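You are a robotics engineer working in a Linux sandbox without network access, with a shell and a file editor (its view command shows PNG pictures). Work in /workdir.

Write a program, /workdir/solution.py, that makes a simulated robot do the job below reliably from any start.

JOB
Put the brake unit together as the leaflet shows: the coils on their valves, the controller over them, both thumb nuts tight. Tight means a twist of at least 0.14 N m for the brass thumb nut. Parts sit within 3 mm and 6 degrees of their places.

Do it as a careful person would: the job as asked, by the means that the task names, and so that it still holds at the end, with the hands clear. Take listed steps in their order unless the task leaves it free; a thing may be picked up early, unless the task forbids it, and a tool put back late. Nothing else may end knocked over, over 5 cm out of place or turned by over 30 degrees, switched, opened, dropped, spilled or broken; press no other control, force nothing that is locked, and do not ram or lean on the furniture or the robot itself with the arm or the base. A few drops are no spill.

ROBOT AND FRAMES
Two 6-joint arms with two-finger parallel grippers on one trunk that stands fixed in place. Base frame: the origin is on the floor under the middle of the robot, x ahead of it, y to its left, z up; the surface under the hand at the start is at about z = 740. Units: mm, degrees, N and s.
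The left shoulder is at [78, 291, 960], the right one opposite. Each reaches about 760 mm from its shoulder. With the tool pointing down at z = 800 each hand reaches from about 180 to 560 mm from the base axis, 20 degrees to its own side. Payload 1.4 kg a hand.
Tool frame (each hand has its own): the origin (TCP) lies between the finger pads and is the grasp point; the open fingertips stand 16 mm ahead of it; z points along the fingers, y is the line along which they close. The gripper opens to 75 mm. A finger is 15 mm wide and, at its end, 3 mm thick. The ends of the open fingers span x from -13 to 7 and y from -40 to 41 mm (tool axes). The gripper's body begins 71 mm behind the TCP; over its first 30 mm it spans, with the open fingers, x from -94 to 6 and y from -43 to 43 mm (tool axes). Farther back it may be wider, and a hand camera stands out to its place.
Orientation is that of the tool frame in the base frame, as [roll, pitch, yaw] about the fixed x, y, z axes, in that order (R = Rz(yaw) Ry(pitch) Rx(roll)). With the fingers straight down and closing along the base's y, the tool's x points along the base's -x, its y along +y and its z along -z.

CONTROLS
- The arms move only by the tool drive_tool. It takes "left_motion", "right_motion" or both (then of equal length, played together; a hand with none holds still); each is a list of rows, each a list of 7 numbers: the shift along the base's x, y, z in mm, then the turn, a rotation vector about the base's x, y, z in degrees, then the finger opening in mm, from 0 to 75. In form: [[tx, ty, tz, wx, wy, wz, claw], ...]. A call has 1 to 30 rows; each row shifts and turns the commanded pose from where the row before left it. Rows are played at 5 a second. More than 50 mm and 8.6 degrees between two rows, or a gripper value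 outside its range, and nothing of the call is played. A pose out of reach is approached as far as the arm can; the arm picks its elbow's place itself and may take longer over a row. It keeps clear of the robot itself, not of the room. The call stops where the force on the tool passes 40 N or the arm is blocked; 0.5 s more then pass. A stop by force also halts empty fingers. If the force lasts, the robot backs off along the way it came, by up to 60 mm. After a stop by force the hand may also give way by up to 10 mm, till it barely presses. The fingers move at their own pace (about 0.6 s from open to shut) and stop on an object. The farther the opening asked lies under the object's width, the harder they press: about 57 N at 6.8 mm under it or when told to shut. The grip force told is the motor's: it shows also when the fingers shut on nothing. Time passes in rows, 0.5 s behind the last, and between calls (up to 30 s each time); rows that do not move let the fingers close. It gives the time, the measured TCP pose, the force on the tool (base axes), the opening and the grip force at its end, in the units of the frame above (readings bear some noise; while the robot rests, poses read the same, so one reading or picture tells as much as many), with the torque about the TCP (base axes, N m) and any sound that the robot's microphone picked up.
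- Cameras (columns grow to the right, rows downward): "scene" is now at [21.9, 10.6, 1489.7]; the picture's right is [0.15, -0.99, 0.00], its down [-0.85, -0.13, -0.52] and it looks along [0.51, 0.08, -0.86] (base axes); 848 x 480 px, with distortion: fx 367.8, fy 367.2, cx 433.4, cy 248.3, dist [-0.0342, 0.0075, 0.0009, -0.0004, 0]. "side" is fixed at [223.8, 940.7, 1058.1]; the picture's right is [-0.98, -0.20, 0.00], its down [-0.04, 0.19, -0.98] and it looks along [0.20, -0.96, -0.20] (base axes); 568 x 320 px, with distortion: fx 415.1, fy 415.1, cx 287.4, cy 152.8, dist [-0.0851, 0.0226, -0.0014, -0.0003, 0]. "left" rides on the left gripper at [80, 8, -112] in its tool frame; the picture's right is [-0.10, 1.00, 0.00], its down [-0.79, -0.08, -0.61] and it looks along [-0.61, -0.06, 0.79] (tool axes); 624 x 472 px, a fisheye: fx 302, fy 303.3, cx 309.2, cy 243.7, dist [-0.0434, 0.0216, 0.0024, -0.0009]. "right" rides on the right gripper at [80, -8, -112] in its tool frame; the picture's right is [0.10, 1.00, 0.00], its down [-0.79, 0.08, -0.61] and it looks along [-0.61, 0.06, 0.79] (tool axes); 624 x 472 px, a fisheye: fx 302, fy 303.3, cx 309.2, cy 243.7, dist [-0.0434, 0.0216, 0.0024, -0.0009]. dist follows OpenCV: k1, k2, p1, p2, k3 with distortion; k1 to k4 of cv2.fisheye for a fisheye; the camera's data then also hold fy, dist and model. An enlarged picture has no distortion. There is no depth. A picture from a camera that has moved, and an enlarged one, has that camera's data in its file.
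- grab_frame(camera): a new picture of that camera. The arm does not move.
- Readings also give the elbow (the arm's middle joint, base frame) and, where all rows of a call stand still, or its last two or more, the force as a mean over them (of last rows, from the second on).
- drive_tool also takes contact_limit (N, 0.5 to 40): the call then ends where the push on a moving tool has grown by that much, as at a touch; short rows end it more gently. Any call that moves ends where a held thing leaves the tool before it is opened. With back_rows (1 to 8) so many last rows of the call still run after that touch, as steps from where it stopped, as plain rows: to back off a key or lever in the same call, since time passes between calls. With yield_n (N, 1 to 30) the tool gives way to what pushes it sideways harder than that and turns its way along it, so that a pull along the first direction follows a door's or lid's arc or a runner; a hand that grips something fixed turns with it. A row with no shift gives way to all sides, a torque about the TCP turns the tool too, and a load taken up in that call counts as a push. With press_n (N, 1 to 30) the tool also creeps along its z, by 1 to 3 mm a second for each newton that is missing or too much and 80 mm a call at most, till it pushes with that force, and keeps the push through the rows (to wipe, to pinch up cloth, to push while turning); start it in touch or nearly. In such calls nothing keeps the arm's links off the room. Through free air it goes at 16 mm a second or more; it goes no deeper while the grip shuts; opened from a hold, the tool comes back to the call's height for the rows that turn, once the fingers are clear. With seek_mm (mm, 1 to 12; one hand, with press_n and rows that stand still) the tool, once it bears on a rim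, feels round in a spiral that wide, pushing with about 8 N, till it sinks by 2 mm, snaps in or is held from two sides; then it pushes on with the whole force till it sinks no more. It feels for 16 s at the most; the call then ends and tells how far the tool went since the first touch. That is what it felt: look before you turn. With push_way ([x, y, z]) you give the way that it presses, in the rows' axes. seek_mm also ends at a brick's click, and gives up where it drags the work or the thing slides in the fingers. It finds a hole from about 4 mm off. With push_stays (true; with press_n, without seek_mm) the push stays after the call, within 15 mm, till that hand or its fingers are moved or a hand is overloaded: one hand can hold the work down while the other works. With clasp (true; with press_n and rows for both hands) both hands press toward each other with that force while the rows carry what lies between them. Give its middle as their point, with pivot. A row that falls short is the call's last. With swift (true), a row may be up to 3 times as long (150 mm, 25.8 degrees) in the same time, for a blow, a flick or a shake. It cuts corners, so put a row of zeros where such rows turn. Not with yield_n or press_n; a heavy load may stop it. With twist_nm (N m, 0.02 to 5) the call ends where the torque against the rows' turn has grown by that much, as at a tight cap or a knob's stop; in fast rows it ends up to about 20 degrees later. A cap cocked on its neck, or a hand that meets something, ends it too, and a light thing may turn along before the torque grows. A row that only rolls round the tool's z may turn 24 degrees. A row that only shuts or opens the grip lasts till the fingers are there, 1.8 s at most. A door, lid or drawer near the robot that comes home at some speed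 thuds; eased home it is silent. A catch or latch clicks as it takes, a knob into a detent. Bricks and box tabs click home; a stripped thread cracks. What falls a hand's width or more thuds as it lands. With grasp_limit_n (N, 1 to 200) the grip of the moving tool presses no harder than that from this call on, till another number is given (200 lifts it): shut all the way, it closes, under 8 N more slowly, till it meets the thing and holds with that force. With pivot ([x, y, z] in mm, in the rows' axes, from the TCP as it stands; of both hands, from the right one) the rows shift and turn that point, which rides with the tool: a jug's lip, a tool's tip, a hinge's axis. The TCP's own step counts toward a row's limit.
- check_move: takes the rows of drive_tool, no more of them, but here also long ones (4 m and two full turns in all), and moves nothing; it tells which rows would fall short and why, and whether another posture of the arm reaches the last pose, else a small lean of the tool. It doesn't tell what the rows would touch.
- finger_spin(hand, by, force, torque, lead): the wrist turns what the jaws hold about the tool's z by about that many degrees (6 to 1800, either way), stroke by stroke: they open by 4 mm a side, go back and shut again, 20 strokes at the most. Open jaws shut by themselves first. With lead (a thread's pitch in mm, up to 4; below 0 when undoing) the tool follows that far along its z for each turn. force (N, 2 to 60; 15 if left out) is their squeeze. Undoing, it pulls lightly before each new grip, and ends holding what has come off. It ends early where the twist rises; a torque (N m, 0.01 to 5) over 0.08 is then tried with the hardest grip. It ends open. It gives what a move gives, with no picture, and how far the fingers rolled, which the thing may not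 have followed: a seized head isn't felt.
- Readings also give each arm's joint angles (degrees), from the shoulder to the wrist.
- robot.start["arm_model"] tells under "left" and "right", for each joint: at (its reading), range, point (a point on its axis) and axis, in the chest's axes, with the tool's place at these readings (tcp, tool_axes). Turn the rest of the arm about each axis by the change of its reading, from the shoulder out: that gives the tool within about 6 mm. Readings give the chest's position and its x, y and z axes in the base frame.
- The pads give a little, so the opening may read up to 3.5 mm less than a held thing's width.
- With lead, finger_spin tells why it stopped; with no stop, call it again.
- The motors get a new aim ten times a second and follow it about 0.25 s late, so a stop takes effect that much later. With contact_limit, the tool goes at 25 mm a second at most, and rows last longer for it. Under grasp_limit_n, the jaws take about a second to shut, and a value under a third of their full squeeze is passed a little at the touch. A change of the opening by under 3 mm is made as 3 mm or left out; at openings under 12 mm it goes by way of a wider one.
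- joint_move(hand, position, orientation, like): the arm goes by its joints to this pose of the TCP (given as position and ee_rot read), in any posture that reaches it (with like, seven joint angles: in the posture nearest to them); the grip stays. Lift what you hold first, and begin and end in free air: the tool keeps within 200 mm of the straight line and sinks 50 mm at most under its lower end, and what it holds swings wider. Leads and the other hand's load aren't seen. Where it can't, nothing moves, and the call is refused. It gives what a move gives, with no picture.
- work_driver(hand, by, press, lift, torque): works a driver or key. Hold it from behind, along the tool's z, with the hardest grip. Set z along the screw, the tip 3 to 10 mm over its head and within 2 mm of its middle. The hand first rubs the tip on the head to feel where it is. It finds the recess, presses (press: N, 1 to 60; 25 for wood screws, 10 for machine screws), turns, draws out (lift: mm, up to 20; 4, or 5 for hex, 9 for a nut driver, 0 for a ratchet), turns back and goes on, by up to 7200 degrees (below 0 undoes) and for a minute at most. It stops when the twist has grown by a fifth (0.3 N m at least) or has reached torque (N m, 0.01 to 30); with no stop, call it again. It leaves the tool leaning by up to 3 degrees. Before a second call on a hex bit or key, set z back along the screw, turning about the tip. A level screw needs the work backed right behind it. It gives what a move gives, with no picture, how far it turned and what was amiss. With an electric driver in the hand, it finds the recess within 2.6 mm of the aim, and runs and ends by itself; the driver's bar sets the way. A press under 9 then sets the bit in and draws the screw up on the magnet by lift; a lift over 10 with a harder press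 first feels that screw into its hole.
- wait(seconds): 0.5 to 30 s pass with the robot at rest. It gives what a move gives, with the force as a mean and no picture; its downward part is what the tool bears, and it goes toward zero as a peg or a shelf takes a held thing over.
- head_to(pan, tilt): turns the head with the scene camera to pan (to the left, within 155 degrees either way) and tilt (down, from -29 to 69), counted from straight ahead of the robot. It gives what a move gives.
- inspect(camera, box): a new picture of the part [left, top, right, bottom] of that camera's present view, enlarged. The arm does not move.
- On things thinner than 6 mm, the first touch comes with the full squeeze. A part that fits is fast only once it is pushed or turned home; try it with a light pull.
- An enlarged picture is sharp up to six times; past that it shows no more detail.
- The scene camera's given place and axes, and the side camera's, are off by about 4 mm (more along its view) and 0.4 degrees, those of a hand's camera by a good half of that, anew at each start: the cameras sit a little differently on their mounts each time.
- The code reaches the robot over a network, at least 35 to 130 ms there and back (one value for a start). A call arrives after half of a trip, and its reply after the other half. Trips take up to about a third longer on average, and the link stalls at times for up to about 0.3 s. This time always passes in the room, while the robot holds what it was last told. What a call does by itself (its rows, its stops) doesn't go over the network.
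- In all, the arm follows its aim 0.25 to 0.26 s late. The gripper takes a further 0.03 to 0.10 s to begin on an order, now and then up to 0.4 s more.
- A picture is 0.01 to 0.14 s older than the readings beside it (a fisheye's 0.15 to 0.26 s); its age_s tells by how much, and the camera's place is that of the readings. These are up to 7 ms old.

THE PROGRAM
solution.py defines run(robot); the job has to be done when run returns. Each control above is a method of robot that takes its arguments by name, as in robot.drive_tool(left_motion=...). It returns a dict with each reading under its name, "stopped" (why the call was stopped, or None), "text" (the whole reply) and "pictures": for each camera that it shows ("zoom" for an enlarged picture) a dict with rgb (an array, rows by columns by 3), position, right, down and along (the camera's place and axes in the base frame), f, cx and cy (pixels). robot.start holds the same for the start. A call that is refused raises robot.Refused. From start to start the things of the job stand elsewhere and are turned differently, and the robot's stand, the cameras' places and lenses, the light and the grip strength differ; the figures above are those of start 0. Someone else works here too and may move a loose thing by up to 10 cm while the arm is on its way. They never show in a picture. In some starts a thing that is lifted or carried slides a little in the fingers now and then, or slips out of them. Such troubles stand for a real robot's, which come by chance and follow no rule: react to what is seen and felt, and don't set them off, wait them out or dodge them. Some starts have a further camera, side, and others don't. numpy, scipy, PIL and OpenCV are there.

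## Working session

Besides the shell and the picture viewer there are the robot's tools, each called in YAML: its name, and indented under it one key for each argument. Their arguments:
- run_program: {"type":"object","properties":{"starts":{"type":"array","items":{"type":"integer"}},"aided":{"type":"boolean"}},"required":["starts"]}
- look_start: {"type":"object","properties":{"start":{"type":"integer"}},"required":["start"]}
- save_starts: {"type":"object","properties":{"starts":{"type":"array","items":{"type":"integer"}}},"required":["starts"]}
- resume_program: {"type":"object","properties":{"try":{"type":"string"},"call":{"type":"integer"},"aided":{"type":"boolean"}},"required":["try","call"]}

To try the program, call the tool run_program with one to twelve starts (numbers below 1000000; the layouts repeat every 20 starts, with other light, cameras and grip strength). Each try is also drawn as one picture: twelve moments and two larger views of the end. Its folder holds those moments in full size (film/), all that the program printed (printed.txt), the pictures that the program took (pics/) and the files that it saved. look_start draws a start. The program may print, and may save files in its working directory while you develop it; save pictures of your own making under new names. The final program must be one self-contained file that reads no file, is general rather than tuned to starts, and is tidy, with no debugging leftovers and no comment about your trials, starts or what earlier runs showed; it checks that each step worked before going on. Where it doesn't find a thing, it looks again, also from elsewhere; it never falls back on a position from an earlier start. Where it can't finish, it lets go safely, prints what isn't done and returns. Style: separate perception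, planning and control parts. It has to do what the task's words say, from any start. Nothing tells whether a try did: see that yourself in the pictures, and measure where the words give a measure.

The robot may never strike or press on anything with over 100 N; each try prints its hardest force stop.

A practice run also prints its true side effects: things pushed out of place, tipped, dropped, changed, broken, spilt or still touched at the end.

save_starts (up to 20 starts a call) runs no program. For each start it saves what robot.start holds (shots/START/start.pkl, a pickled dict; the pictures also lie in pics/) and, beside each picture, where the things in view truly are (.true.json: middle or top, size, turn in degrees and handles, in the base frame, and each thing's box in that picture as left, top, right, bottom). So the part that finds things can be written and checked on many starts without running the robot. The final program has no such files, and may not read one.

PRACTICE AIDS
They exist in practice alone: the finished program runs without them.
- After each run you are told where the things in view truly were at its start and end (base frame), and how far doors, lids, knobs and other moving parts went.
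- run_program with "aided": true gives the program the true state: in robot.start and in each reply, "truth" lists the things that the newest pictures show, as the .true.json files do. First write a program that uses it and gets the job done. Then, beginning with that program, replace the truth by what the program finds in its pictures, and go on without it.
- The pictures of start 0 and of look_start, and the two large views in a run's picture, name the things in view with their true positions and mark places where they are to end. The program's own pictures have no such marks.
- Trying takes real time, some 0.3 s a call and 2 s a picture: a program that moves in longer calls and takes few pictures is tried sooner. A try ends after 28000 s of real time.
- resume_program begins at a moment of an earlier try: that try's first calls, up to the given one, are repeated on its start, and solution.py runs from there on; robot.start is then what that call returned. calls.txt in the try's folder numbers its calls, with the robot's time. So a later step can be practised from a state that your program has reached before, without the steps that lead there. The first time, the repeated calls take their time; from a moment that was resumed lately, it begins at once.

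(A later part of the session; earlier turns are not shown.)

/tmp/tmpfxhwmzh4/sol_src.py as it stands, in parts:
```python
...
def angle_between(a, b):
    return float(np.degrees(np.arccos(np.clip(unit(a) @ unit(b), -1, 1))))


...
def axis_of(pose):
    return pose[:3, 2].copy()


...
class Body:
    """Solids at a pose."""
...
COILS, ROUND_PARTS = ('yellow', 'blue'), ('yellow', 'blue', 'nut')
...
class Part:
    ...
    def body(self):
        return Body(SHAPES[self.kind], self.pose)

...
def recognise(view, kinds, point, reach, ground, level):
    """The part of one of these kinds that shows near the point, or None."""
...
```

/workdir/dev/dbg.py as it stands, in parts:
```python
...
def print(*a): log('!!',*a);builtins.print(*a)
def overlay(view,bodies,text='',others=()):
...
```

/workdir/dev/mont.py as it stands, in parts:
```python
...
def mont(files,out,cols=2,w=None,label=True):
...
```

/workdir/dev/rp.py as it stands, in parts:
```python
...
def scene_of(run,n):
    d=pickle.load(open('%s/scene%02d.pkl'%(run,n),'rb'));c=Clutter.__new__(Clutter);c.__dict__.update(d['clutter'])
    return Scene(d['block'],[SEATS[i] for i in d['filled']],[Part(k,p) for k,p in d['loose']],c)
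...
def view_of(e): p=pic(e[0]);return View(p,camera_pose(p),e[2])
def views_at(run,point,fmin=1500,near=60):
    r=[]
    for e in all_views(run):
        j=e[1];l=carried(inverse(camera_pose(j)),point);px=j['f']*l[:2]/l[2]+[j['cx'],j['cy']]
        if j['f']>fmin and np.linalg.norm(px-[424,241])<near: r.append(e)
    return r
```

run_program:
  starts: [100,101,102,103,104,106,107,108,110,111,112,114]

```text
start 100: the program ran to its end; ended at 1298 s after 907 calls; force stops 0; side effects: none; picture: runs/026_start100/film.png
truly, at the start (base frame, mm): yellow valve coil middle [650.0, 179.0, 751.0], turned 103.0 degrees; yellow valve coil middle [553.0, 387.0, 751.0], turned -135.0 degrees; yellow valve coil middle [382.0, 211.0, 751.0], turned -4.0 degrees; blue valve coil middle [367.0, 154.0, 751.0], turned -25.0 degrees; blue valve coil middle [510.0, 255.0, 759.0], turned -177.0 degrees; blue valve coil middle [450.0, 309.0, 759.0], turned 16.0 degrees; brake controller middle [591.0, -102.0, 772.0], turned 142.0 degrees; brass thumb nut middle [428.0, -208.0, 755.0], turned 53.0 degrees; brass thumb nut middle [322.0, -124.0, 747.0], turned 28.0 degrees; brake valve block middle [522.0, 60.0, 791.0], turned -90.0 degrees; short blue kit board middle [505.0, 60.0, 748.0], turned -90.0 degrees
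truly, at the end (base frame, mm): yellow valve coil middle [515.0, 89.0, 805.0], turned 159.0 degrees; yellow valve coil middle [515.0, 60.0, 805.0], turned 174.0 degrees; yellow valve coil middle [515.0, 29.0, 805.0], turned -57.0 degrees; blue valve coil middle [475.0, 60.0, 805.0], turned -40.0 degrees; blue valve coil middle [476.0, 90.0, 805.0], turned 110.0 degrees; blue valve coil middle [476.0, 30.0, 805.0], turned -77.0 degrees; brake controller middle [495.0, 59.0, 818.0], turned -90.0 degrees; brass thumb nut middle [470.0, 8.0, 833.0], turned 77.0 degrees; brass thumb nut middle [529.0, 112.0, 833.0], turned 128.0 degrees
The brake unit is assembled, and both nuts are tight.

start 101: the program ran to its end; ended at 1434 s after 909 calls; force stops 0; side effects: none; picture: runs/026_start101/film.png
truly, at the start (base frame, mm): yellow valve coil middle [582.0, 207.0, 759.0], turned 6.0 degrees; yellow valve coil middle [552.0, 434.0, 751.0], turned 84.0 degrees; yellow valve coil middle [478.0, 427.0, 751.0], turned -98.0 degrees; blue valve coil middle [396.0, 261.0, 759.0], turned -96.0 degrees; blue valve coil middle [677.0, 320.0, 751.0], turned 118.0 degrees; blue valve coil middle [407.0, 370.0, 759.0], turned -87.0 degrees; brake controller middle [619.0, -66.0, 772.0], turned 79.0 degrees; brass thumb nut middle [478.0, -60.0, 755.0], turned -115.0 degrees; brass thumb nut middle [404.0, -164.0, 755.0], turned 95.0 degrees; brake valve block middle [522.0, 110.0, 791.0], turned -90.0 degrees; short blue kit board middle [505.0, 110.0, 748.0], turned -90.0 degrees; blue t-shirt middle [658.0, -391.0, 784.0], its own corners (two of the hem, then the upper outer ends) [[650.0, -298.0, 743.0], [677.0, -402.0, 742.0], [529.0, -311.0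, 752.0], [717.0, -323.0, 741.0]], the middle of its top edge [626.0, -502.0, 744.0], 12% lying open
truly, at the end (base frame, mm): yellow valve coil middle [515.0, 141.0, 805.0], turned -94.0 degrees; yellow valve coil middle [515.0, 111.0, 805.0], turned 40.0 degrees; yellow valve coil middle [515.0, 81.0, 805.0], turned -173.0 degrees; blue valve coil middle [476.0, 111.0, 805.0], turned -116.0 degrees; blue valve coil middle [475.0, 141.0, 805.0], turned 51.0 degrees; blue valve coil middle [476.0, 81.0, 805.0], turned 164.0 degrees; brake controller middle [496.0, 111.0, 818.0], turned -90.0 degrees; brass thumb nut middle [528.0, 163.0, 833.0], turned -49.0 degrees; brass thumb nut middle [470.0, 59.0, 833.0], turned 102.0 degrees
Trying again: the left hand does not see what it came for.
Trying again: the thumb nut slipped out of the fingers.
The brake unit is assembled, and both nuts are tight.

start 102: the program ran to its end; ended at 1533 s after 1021 calls; force stops 0; side effects: none; picture: runs/026_start102/film.png
truly, at the start (base frame, mm): yellow valve coil middle [613.0, 276.0, 759.0], turned 81.0 degrees; yellow valve coil middle [459.0, 451.0, 751.0], turned 150.0 degrees; yellow valve coil middle [514.0, 414.0, 751.0], turned 18.0 degrees; blue valve coil middle [471.0, 211.0, 759.0], turned 6.0 degrees; blue valve coil middle [581.0, 230.0, 759.0], turned -116.0 degrees; blue valve coil middle [372.0, 354.0, 750.0], turned 81.0 degrees; brake controller middle [592.0, -51.0, 772.0], turned -58.0 degrees; brass thumb nut middle [440.0, -258.0, 747.0], turned -31.0 degrees; brass thumb nut middle [330.0, -139.0, 747.0], turned 167.0 degrees; brake valve block middle [522.0, 110.0, 791.0], turned -90.0 degrees; short blue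 kit board middle [505.0, 110.0, 748.0], turned -90.0 degrees
truly, at the end (base frame, mm): yellow valve coil middle [515.0, 81.0, 805.0], turned 25.0 degrees; yellow valve coil middle [515.0, 111.0, 805.0], turned 84.0 degrees; yellow valve coil middle [515.0, 141.0, 805.0], turned -136.0 degrees; blue valve coil middle [475.0, 81.0, 805.0], turned -140.0 degrees; blue valve coil middle [475.0, 111.0, 805.0], turned -157.0 degrees; blue valve coil middle [475.0, 142.0, 805.0], turned 86.0 degrees; brake controller middle [496.0, 111.0, 818.0], turned -90.0 degrees; brass thumb nut middle [470.0, 59.0, 833.0], turned 53.0 degrees; brass thumb nut middle [528.0, 163.0, 833.0], turned -63.0 degrees
Trying again: the blue coil slipped out of the fingers.
Trying again: the blue coil slipped out of the fingers.
The brake unit is assembled, and both nuts are tight.

start 103: the program ran to its end; ended at 1432 s after 863 calls; force stops 0; side effects: none; picture: runs/026_start103/film.png
truly, at the start (base frame, mm): yellow valve coil middle [510.0, 132.0, 759.0], turned -60.0 degrees; yellow valve coil middle [449.0, 76.0, 759.0], turned 149.0 degrees; yellow valve coil middle [540.0, 212.0, 751.0], turned 63.0 degrees; blue valve coil middle [441.0, 24.0, 759.0], turned 74.0 degrees; blue valve coil middle [638.0, 51.0, 751.0], turned -111.0 degrees; blue valve coil middle [431.0, 249.0, 751.0], turned -70.0 degrees; brake controller middle [624.0, -298.0, 772.0], turned 7.0 degrees; brass thumb nut middle [305.0, -259.0, 747.0], turned 148.0 degrees; brass thumb nut middle [482.0, -333.0, 755.0], turned 71.0 degrees; brake valve block middle [522.0, -90.0, 791.0], turned -90.0 degrees; short blue kit board middle [505.0, -90.0, 748.0], turned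 -90.0 degrees; return label middle [500.0, 660.0, 815.0], turned -90.0 degrees; label feeder middle [526.0, 660.0, 777.0], turned -90.0 degrees
truly, at the end (base frame, mm): yellow valve coil middle [515.0, -120.0, 805.0], turned -109.0 degrees; yellow valve coil middle [515.0, -90.0, 805.0], turned 134.0 degrees; yellow valve coil middle [515.0, -59.0, 805.0], turned 112.0 degrees; blue valve coil middle [475.0, -89.0, 805.0], turned 75.0 degrees; blue valve coil middle [476.0, -59.0, 805.0], turned -147.0 degrees; blue valve coil middle [475.0, -119.0, 805.0], turned -136.0 degrees; brake controller middle [496.0, -89.0, 818.0], turned -90.0 degrees; brass thumb nut middle [470.0, -141.0, 833.0], turned -107.0 degrees; brass thumb nut middle [528.0, -38.0, 833.0], turned 148.0 degrees; return label middle [500.0, 660.0, 815.0], turned -90.0 degrees; label feeder middle [526.0, 660.0, 777.0], turned -90.0 degrees
The brake unit is assembled, and both nuts are tight.

start 104: the program ran to its end; ended at 1466 s after 940 calls; force stops 0; side effects: none; picture: runs/026_start104/film.png
truly, at the start (base frame, mm): yellow valve coil middle [505.0, 91.0, 759.0], turned 117.0 degrees; yellow valve coil middle [346.0, 47.0, 751.0], turned -72.0 degrees; yellow valve coil middle [373.0, 142.0, 750.0], turned -89.0 degrees; blue valve coil middle [552.0, 230.0, 759.0], turned -107.0 degrees; blue valve coil middle [584.0, 130.0, 759.0], turned 178.0 degrees; blue valve coil middle [442.0, 227.0, 759.0], turned -13.0 degrees; brake controller middle [553.0, -206.0, 772.0], turned 40.0 degrees; brass thumb nut middle [421.0, -299.0, 755.0], turned 105.0 degrees; brass thumb nut middle [345.0, -238.0, 747.0], turned -110.0 degrees; brake valve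 block middle [522.0, -40.0, 791.0], turned -90.0 degrees; short blue kit board middle [505.0, -40.0, 748.0], turned -90.0 degrees; return label middle [500.0, 710.0, 815.0], turned -90.0 degrees; label feeder middle [526.0, 710.0, 777.0], turned -90.0 degrees
truly, at the end (base frame, mm): yellow valve coil middle [515.0, -71.0, 805.0], turned 127.0 degrees; yellow valve coil middle [515.0, -41.0, 805.0], turned -78.0 degrees; yellow valve coil middle [516.0, -10.0, 805.0], turned -43.0 degrees; blue valve coil middle [475.0, -10.0, 805.0], turned -153.0 degrees; blue valve coil middle [475.0, -40.0, 805.0], turned 133.0 degrees; blue valve coil middle [475.0, -70.0, 805.0], turned -74.0 degrees; brake controller middle [495.0, -40.0, 818.0], turned -90.0 degrees; brass thumb nut middle [470.0, -92.0, 833.0], turned -164.0 degrees; brass thumb nut middle [528.0, 12.0, 833.0], turned -31.0 degrees; return label middle [500.0, 710.0, 815.0], turned -90.0 degrees; label feeder middle [526.0, 710.0, 777.0], turned -90.0 degrees
Trying again: the right hand does not see what it came for.
The brake unit is assembled, and both nuts are tight.

start 106: the program ran to its end; ended at 1489 s after 965 calls; force stops 0; side effects: none; picture: runs/026_start106/film.png
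truly, at the start (base frame, mm): yellow valve coil middle [648.0, 16.0, 751.0], turned -126.0 degrees; yellow valve coil middle [383.0, 98.0, 754.0], turned -158.0 degrees; yellow valve coil middle [541.0, 227.0, 751.0], turned 143.0 degrees; blue valve coil middle [381.0, 15.0, 754.0], turned -141.0 degrees; blue valve coil middle [638.0, 88.0, 750.0], turned 90.0 degrees; blue valve coil middle [438.0, 157.0, 759.0], turned -7.0 degrees; brake controller middle [576.0, -302.0, 772.0], turned -114.0 degrees; brass thumb nut middle [447.0, -418.0, 747.0], turned 33.0 degrees; brass thumb nut middle [387.0, -229.0, 749.0], turned -63.0 degrees; brake valve block middle [522.0, -90.0, 791.0], turned -90.0 degrees; short blue kit board middle [505.0, -90.0, 748.0], turned -90.0 degrees; return label middle [500.0, 660.0, 815.0], turned -90.0 degrees; label feeder middle [526.0, 660.0, 777.0], turned -90.0 degrees
truly, at the end (base frame, mm): yellow valve coil middle [516.0, -59.0, 805.0], turned -115.0 degrees; yellow valve coil middle [515.0, -119.0, 805.0], turned -113.0 degrees; yellow valve coil middle [516.0, -90.0, 805.0], turned 91.0 degrees; blue valve coil middle [476.0, -89.0, 805.0], turned -121.0 degrees; blue valve coil middle [476.0, -59.0, 805.0], turned 142.0 degrees; blue valve coil middle [475.0, -119.0, 805.0], turned -68.0 degrees; brake controller middle [496.0, -89.0, 818.0], turned -90.0 degrees; brass thumb nut middle [529.0, -37.0, 833.0], turned 119.0 degrees; brass thumb nut middle [470.0, -141.0, 833.0], turned 4.0 degrees; return label middle [500.0, 660.0, 815.0], turned -90.0 degrees; label feeder middle [526.0, 660.0, 777.0], turned -90.0 degrees; brake valve block middle [523.0, -89.0, 791.0], turned -90.0 degrees
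Trying again: the right hand does not see what it came for.
Trying again: the thumb nut does not lie as it seemed to.
Trying again: the thumb nut does not lie as it seemed to.
The brake unit is assembled, and both nuts are tight.

start 107: the program ran to its end; ended at 1572 s after 962 calls; force stops 0; side effects: none; picture: runs/026_start107/film.png
truly, at the start (base frame, mm): yellow valve coil middle [571.0, 201.0, 759.0], turned -164.0 degrees; yellow valve coil middle [549.0, 340.0, 751.0], turned 54.0 degrees; yellow valve coil middle [446.0, 318.0, 750.0], turned -179.0 degrees; blue valve coil middle [326.0, 76.0, 751.0], turned 145.0 degrees; blue valve coil middle [663.0, -53.0, 751.0], turned 152.0 degrees; blue valve coil middle [511.0, 237.0, 759.0], turned -90.0 degrees; brake controller middle [507.0, -170.0, 772.0], turned 149.0 degrees; brass thumb nut middle [269.0, -180.0, 747.0], turned -148.0 degrees; brass thumb nut middle [386.0, -152.0, 749.0], turned -8.0 degrees; brake valve block middle [522.0, 10.0, 791.0], turned -90.0 degrees; short blue kit board middle [505.0, 10.0, 748.0], turned -90.0 degrees; return label middle [500.0, 760.0, 815.0], turned -90.0 degrees; label feeder middle [526.0, 760.0, 777.0], turned -90.0 degrees
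truly, at the end (base frame, mm): yellow valve coil middle [515.0, -20.0, 805.0], turned 150.0 degrees; yellow valve coil middle [515.0, 10.0, 805.0], turned 0.0 degrees; yellow valve coil middle [515.0, 40.0, 805.0], turned -17.0 degrees; blue valve coil middle [475.0, 11.0, 805.0], turned 147.0 degrees; blue valve coil middle [476.0, 40.0, 805.0], turned -161.0 degrees; blue valve coil middle [475.0, -20.0, 805.0], turned -177.0 degrees; brake controller middle [495.0, 10.0, 818.0], turned -91.0 degrees; brass thumb nut middle [529.0, 62.0, 833.0], turned -48.0 degrees; brass thumb nut middle [470.0, -42.0, 833.0], turned 75.0 degrees; return label middle [500.0, 760.0, 815.0], turned -90.0 degrees
The brake unit is assembled, and both nuts are tight.

start 108: the program ran to its end; ended at 1482 s after 844 calls; force stops 0; side effects: none; picture: runs/026_start108/film.png
truly, at the start (base frame, mm): yellow valve coil middle [512.0, -96.0, 759.0], turned 104.0 degrees; yellow valve coil middle [466.0, 268.0, 759.0], turned 140.0 degrees; yellow valve coil middle [446.0, 134.0, 759.0], turned 41.0 degrees; blue valve coil middle [550.0, 269.0, 759.0], turned 70.0 degrees; blue valve coil middle [667.0, 189.0, 751.0], turned -168.0 degrees; blue valve coil middle [513.0, 338.0, 751.0], turned 71.0 degrees; brake controller middle [625.0, -165.0, 772.0], turned 177.0 degrees; brass thumb nut middle [464.0, -188.0, 755.0], turned -118.0 degrees; brass thumb nut middle [359.0, -154.0, 747.0], turned -172.0 degrees; brake valve block middle [522.0, 10.0, 791.0], turned -90.0 degrees; short blue kit board middle [505.0, 10.0, 748.0], turned -90.0 degrees; return label middle [500.0, 760.0, 815.0], turned -90.0 degrees; label feeder middle [526.0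, 760.0, 777.0], turned -90.0 degrees
truly, at the end (base frame, mm): yellow valve coil middle [515.0, 10.0, 805.0], turned 99.0 degrees; yellow valve coil middle [516.0, 39.0, 805.0], turned 57.0 degrees; blue valve coil middle [475.0, -20.0, 805.0], turned -47.0 degrees; blue valve coil middle [476.0, 40.0, 805.0], turned 147.0 degrees; blue valve coil middle [475.0, 10.0, 805.0], turned 27.0 degrees; brake controller middle [495.0, 9.0, 818.0], turned -90.0 degrees; brass thumb nut middle [470.0, -42.0, 833.0], turned -31.0 degrees; brass thumb nut middle [529.0, 62.0, 833.0], turned -93.0 degrees; return label middle [500.0, 760.0, 815.0], turned -90.0 degrees
The brake unit is assembled, and both nuts are tight.

start 110: the program ran to its end; ended at 1239 s after 856 calls; force stops 0; side effects: none; picture: runs/026_start110/film.png
truly, at the start (base frame, mm): yellow valve coil middle [612.0, 124.0, 759.0], turned -141.0 degrees; yellow valve coil middle [496.0, 100.0, 759.0], turned 14.0 degrees; yellow valve coil middle [550.0, 323.0, 751.0], turned 9.0 degrees; blue valve coil middle [278.0, 58.0, 751.0], turned 112.0 degrees; blue valve coil middle [572.0, 198.0, 759.0], turned -78.0 degrees; blue valve coil middle [403.0, 203.0, 759.0], turned -96.0 degrees; brake controller middle [546.0, -149.0, 772.0], turned -117.0 degrees; brass thumb nut middle [386.0, -169.0, 749.0], turned -126.0 degrees; brass thumb nut middle [389.0, -263.0, 751.0], turned 113.0 degrees; brake valve block middle [522.0, 10.0, 791.0], turned -90.0 degrees; short blue kit board middle [505.0, 10.0, 748.0], turned -90.0 degrees
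truly, at the end (base frame, mm): yellow valve coil middle [516.0, -20.0, 805.0], turned -167.0 degrees; yellow valve coil middle [515.0, 40.0, 805.0], turned 90.0 degrees; yellow valve coil middle [515.0, 9.0, 805.0], turned -54.0 degrees; blue valve coil middle [475.0, 10.0, 805.0], turned 123.0 degrees; blue valve coil middle [475.0, -20.0, 805.0], turned -147.0 degrees; blue valve coil middle [475.0, 40.0, 805.0], turned -149.0 degrees; brake controller middle [494.0, 9.0, 818.0], turned -90.0 degrees; brass thumb nut middle [528.0, 62.0, 833.0], turned -105.0 degrees; brass thumb nut middle [470.0, -42.0, 833.0], turned -142.0 degrees; return label middle [500.0, 760.0, 815.0], turned -90.0 degrees
The brake unit is assembled, and both nuts are tight.

start 111: the program ran to its end; ended at 1399 s after 832 calls; force stops 0; side effects: none; picture: runs/026_start111/film.png
truly, at the start (base frame, mm): yellow valve coil middle [518.0, 256.0, 759.0], turned 14.0 degrees; yellow valve coil middle [450.0, 382.0, 751.0], turned -73.0 degrees; yellow valve coil middle [437.0, 189.0, 759.0], turned 67.0 degrees; blue valve coil middle [374.0, 170.0, 750.0], turned -136.0 degrees; blue valve coil middle [580.0, 231.0, 759.0], turned -123.0 degrees; blue valve coil middle [430.0, 268.0, 759.0], turned -82.0 degrees; brake controller middle [565.0, -93.0, 772.0], turned -101.0 degrees; brass thumb nut middle [320.0, -206.0, 747.0], turned -162.0 degrees; brass thumb nut middle [478.0, -200.0, 755.0], turned -154.0 degrees; brake valve block middle [522.0, 60.0, 791.0], turned -90.0 degrees; short blue kit board middle [505.0, 60.0, 748.0], turned -90.0 degrees
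truly, at the end (base frame, mm): yellow valve coil middle [515.0, 90.0, 805.0], turned -66.0 degrees; yellow valve coil middle [514.0, 60.0, 805.0], turned -133.0 degrees; yellow valve coil middle [514.0, 30.0, 805.0], turned 20.0 degrees; blue valve coil middle [475.0, 90.0, 805.0], turned -38.0 degrees; blue valve coil middle [475.0, 30.0, 805.0], turned 147.0 degrees; blue valve coil middle [475.0, 60.0, 805.0], turned -127.0 degrees; brake controller middle [494.0, 60.0, 818.0], turned -90.0 degrees; brass thumb nut middle [528.0, 112.0, 833.0], turned -74.0 degrees; brass thumb nut middle [469.0, 8.0, 833.0], turned -69.0 degrees
The brake unit is assembled, and both nuts are tight.

start 112: the program ran to its end; ended at 1490 s after 920 calls; force stops 0; side effects: none; picture: runs/026_start112/film.png
truly, at the start (base frame, mm): yellow valve coil middle [663.0, 277.0, 759.0], turned 106.0 degrees; yellow valve coil middle [447.0, 183.0, 759.0], turned -13.0 degrees; yellow valve coil middle [461.0, 302.0, 759.0], turned 108.0 degrees; blue valve coil middle [552.0, 332.0, 759.0], turned 174.0 degrees; blue valve coil middle [550.0, 224.0, 759.0], turned -66.0 degrees; blue valve coil middle [476.0, 246.0, 759.0], turned 33.0 degrees; brake controller middle [616.0, -153.0, 772.0], turned -155.0 degrees; brass thumb nut middle [303.0, -144.0, 747.0], turned -109.0 degrees; brass thumb nut middle [508.0, -181.0, 755.0], turned 86.0 degrees; brake valve block middle [572.0, 60.0, 791.0], turned -90.0 degrees; short blue kit board middle [555.0, 60.0, 748.0], turned -90.0 degrees
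truly, at the end (base frame, mm): yellow valve coil middle [564.0, 90.0, 805.0], turned 91.0 degrees; yellow valve coil middle [564.0, 31.0, 805.0], turned -58.0 degrees; yellow valve coil middle [564.0, 60.0, 805.0], turned 60.0 degrees; blue valve coil middle [525.0, 30.0, 805.0], turned 109.0 degrees; blue valve coil middle [524.0, 60.0, 805.0], turned -95.0 degrees; blue valve coil middle [525.0, 90.0, 805.0], turned 67.0 degrees; brake controller middle [544.0, 60.0, 818.0], turned -89.0 degrees; brass thumb nut middle [577.0, 112.0, 833.0], turned -32.0 degrees; brass thumb nut middle [519.0, 8.0, 833.0], turned 130.0 degrees
Trying again: the left hand does not see what it came for.
The brake unit is assembled, and both nuts are tight.

start 114: the program ran to its end; ended at 1306 s after 903 calls; force stops 0; side effects: none; picture: runs/026_start114/film.png
truly, at the start (base frame, mm): yellow valve coil middle [604.0, 267.0, 759.0], turned -62.0 degrees; yellow valve coil middle [529.0, 411.0, 750.0], turned 6.0 degrees; yellow valve coil middle [466.0, 220.0, 759.0], turned 119.0 degrees; blue valve coil middle [396.0, 306.0, 759.0], turned 61.0 degrees; blue valve coil middle [518.0, 232.0, 759.0], turned 69.0 degrees; blue valve coil middle [470.0, 406.0, 750.0], turned -4.0 degrees; brake controller middle [556.0, -85.0, 772.0], turned -49.0 degrees; brass thumb nut middle [400.0, -125.0, 755.0], turned 88.0 degrees; brass thumb nut middle [382.0, -230.0, 747.0], turned -134.0 degrees; brake valve block middle [522.0, 110.0, 791.0], turned -90.0 degrees; short blue kit board middle [505.0, 110.0, 748.0], turned -90.0 degrees
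truly, at the end (base frame, mm): yellow valve coil middle [514.0, 80.0, 805.0], turned -123.0 degrees; yellow valve coil middle [514.0, 141.0, 805.0], turned 157.0 degrees; yellow valve coil middle [514.0, 111.0, 805.0], turned 70.0 degrees; blue valve coil middle [474.0, 111.0, 805.0], turned 16.0 degrees; blue valve coil middle [474.0, 81.0, 805.0], turned -6.0 degrees; blue valve coil middle [474.0, 141.0, 805.0], turned -141.0 degrees; brake controller middle [494.0, 111.0, 818.0], turned -90.0 degrees; brass thumb nut middle [528.0, 163.0, 833.0], turned 164.0 degrees; brass thumb nut middle [469.0, 59.0, 833.0], turned -60.0 degrees; blue t-shirt middle [658.0, -391.0, 784.0], its own corners (two of the hem, then the upper outer ends) [[650.0, -298.0, 743.0], [677.0, -402.0, 742.0], [529.0, -311.0, 752.0], [717.0, -323.0, 741.0]], the middle of its top edge [626.0, -502.0, 744.0], 12% lying open
Trying again: the thumb nut slipped out of the fingers.
The brake unit is assembled, and both nuts are tight.
```

```bash
cd /workdir; cp -r src /tmp/src_026; for s in 101 104 106 112; do echo "## $s"; grep -nE -B6 '^!! Trying again: the (left|right|thumb nut does)' runs/026_start$s/log.txt | grep -E '#|!!|PLAN|rival' | sed -E 's/ +/ /g' | cut -c1-135; done; grep -nE 'PLAN.*controller' -A22 runs/026_start108/log.txt | grep -E 'block r36'
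```

```text
## 101
11-== PLAN 3s cost 0.1 yellow left tilt 18 w 22 [551.1 436.1 753.9] 1 -> [516.2 112.7 807.8] 0 SEAT
13- #2 yellow r28 sup 0.00 col -3.0 doubt inf w -0 d [0. 0. 0.] rot [ 0. -0. -0.] 10.3s
14- #3 yellow r38 sup 0.00 col -3.0 doubt inf w -0 d [0. 0. 0.] rot [ 0. -0. -0.] 10.5s
15- #4 yellow r38 sup 0.00 col -3.0 doubt inf w -0 d [0. 0. 0.] rot [ 0. -0. -0.] 10.8s
16- rival 5 sup 0.00 w -0
17:!! Trying again: the left hand does not see what it came for.
## 104
11-== PLAN 4s cost 0.1 yellow right tilt 24 w 22 [340.9 45.5 749.7] 0 -> [509.8 -41.8 803.7] 0 SEAT
13- #2 yellow r28 sup 0.00 col -3.0 doubt inf w -0 d [0. 0. 0.] rot [0. 0. 0.] 11.8s
14- #3 yellow r38 sup 0.00 col -3.0 doubt inf w -0 d [0. 0. 0.] rot [ 0. -0. 0.] 12.1s
15- #4 yellow r38 sup 0.00 col -3.0 doubt inf w -0 d [0. 0. 0.] rot [-0. -0. 0.] 13.4s
16- rival 5 sup 0.00 w -0
17:!! Trying again: the right hand does not see what it came for.
## 106
299- rival 81 sup 0.55 w 57
302- #82 blue r6 sup 0.00 col -3.0 doubt inf w -0 d [0. 0. 0.] rot [0. 0. 0.] 14.7s
303- #83 blue r16 sup 0.00 col -3.0 doubt inf w -0 d [0. 0. 0.] rot [ 0. -0. 0.] 10.9s
304- #84 blue r16 sup 0.00 col -3.0 doubt inf w -0 d [0. 0. 0.] rot [ 0. 0. -0.] 14.3s
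305:!! Trying again: the right hand does not see what it came for.
698-== PLAN 1s cost 7.0 nut right tilt 6 w 25 [ 394. -224.1 745.7] 32 -> [ 476. -135.6 830.6] 0 SEAT
700- #178 nut r28 sup 0.90 col 2.9 doubt 0.21 w 85 d [-9.9 2.8 2. ] rot [20. 9.6 6.3] 0.2s
701- rival 179 sup 0.90 w 85
702:!! Trying again: the thumb nut does not lie as it seemed to.
708-== PLAN 3s cost 10.3 nut right tilt 18 w 25 [ 395.3 -225.8 745.7] 46 -> [ 476. -135.6 830.6] 0 SEAT
710- #180 nut r28 sup 0.90 col 2.9 doubt 0.23 w 84 d [-11. 4.9 1.3] rot [31.2 18.4 9.8] 0.2s
711- rival 181 sup 0.90 w 84
712:!! Trying again: the thumb nut does not lie as it seemed to.
## 112
167- rival 51 sup 0.64 w 86
170- #52 blue r6 sup 0.00 col -3.0 doubt inf w -0 d [0. 0. 0.] rot [-0. 0. -0.] 14.7s
171- #53 blue r16 sup 0.00 col -3.0 doubt inf w -0 d [0. 0. 0.] rot [-0. -0. -0.] 14.3s
172- #54 blue r16 sup 0.00 col -3.0 doubt inf w -0 d [0. 0. 0.] rot [-0. -0. -0.] 15.5s
173:!! Trying again: the left hand does not see what it came for.
281-  #83 block r36 sup 0.81 col 1.3 doubt 0.51 w 304 d [11.2 19.7 10.8] rot [ 3.9 -3.6  1.1] 5.5s
```

```bash
cd /workdir; grep -E 'SURVEY' runs/026_start106/log.txt | grep -oE 'n\[ *3[0-9]+ -2[0-9]+ +[0-9]+\]/[0-9]+' | tr '\n' ' '; cat > dev/t_nut5.py <<'EOF'
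from rp import *
import sol_src as S
run,pt='runs/026_start106',np.array((394,-224,746.));es=views_at(run,pt);print(len(es));sc=scene_of(run,1)
_r=S.refined;ims=[]
def refined(view,part,ground):
    f=_r(view,part,ground)
    ims.append(overlay(view,[Body(part.body.solids,f.pose)],'t%.0f s%.2f w%.0f sc%.0f'%(angle_between(axis_of(f.pose),Z),f.support,f.weight,f.score),20,150))
    return f
S.refined=refined
v=view_of(es[0]);p=recognise(v,ROUND_PARTS,pt,10.5,sc.ground,sc.level)
v=view_of(es[-1]);p=recognise(v,ROUND_PARTS,pt,10.5,sc.ground,sc.level)
mont(ims,'view/a.png',8)
EOF
python3 dev/t_nut5.py; python3 dev/mont.py view/b.png 2 420 runs/026_start108/o083.jpg runs/026_start106/o178.jpg
```

```text
n[ 392 -221  746]/17 n[ 392 -221  746]/18 n[ 393 -224  746]/32 n[ 393 -224  746]/32 n[ 393 -224  746]/32 n[ 393 -224  745]/32 n[ 393 -224  745]/32 n[ 393 -224  745]/32 n[ 394 -224  745]/32 n[ 394 -224  745]/32 n[ 393 -224  745]/33 n[ 394 -224  745]/32 n[ 394 -224  745]/32 n[ 395 -225  745]/46 n[ 392 -221  746]/17 16
```

View /workdir/view/a.png

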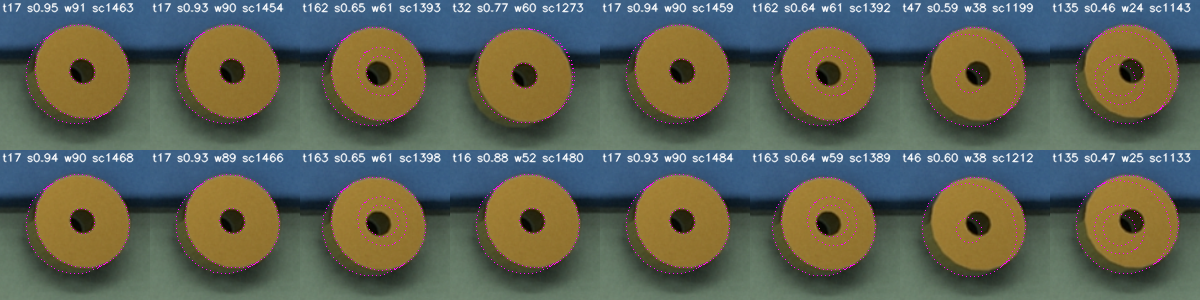

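View /workdir/view/b.png

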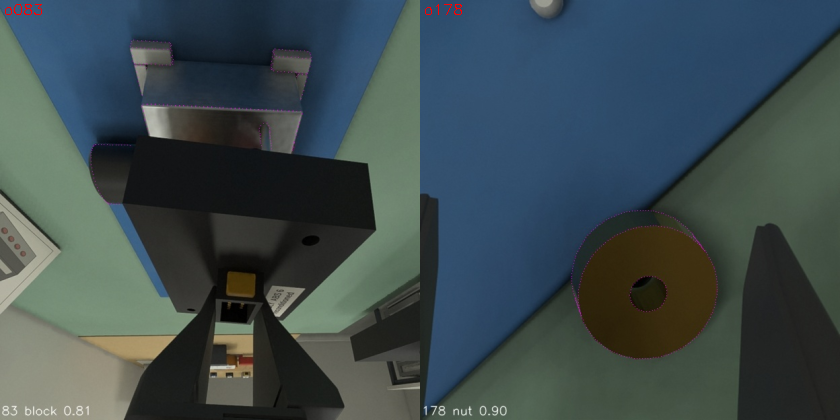

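```bash
cd /workdir; ls; wc -l src/*; diff -r src /tmp/src_026 && echo same
```

```text
dev
pics
runs
shots
solution.py
src
start0
view
  252 src/10_geometry.py
  139 src/20_kit.py
  359 src/30_vision.py
   61 src/40_cameras.py
  256 src/45_survey.py
  128 src/50_arm.py
  277 src/60_moves.py
  140 src/70_hand.py
  262 src/80_skills.py
  115 src/90_job.py
 1989 total
same
```

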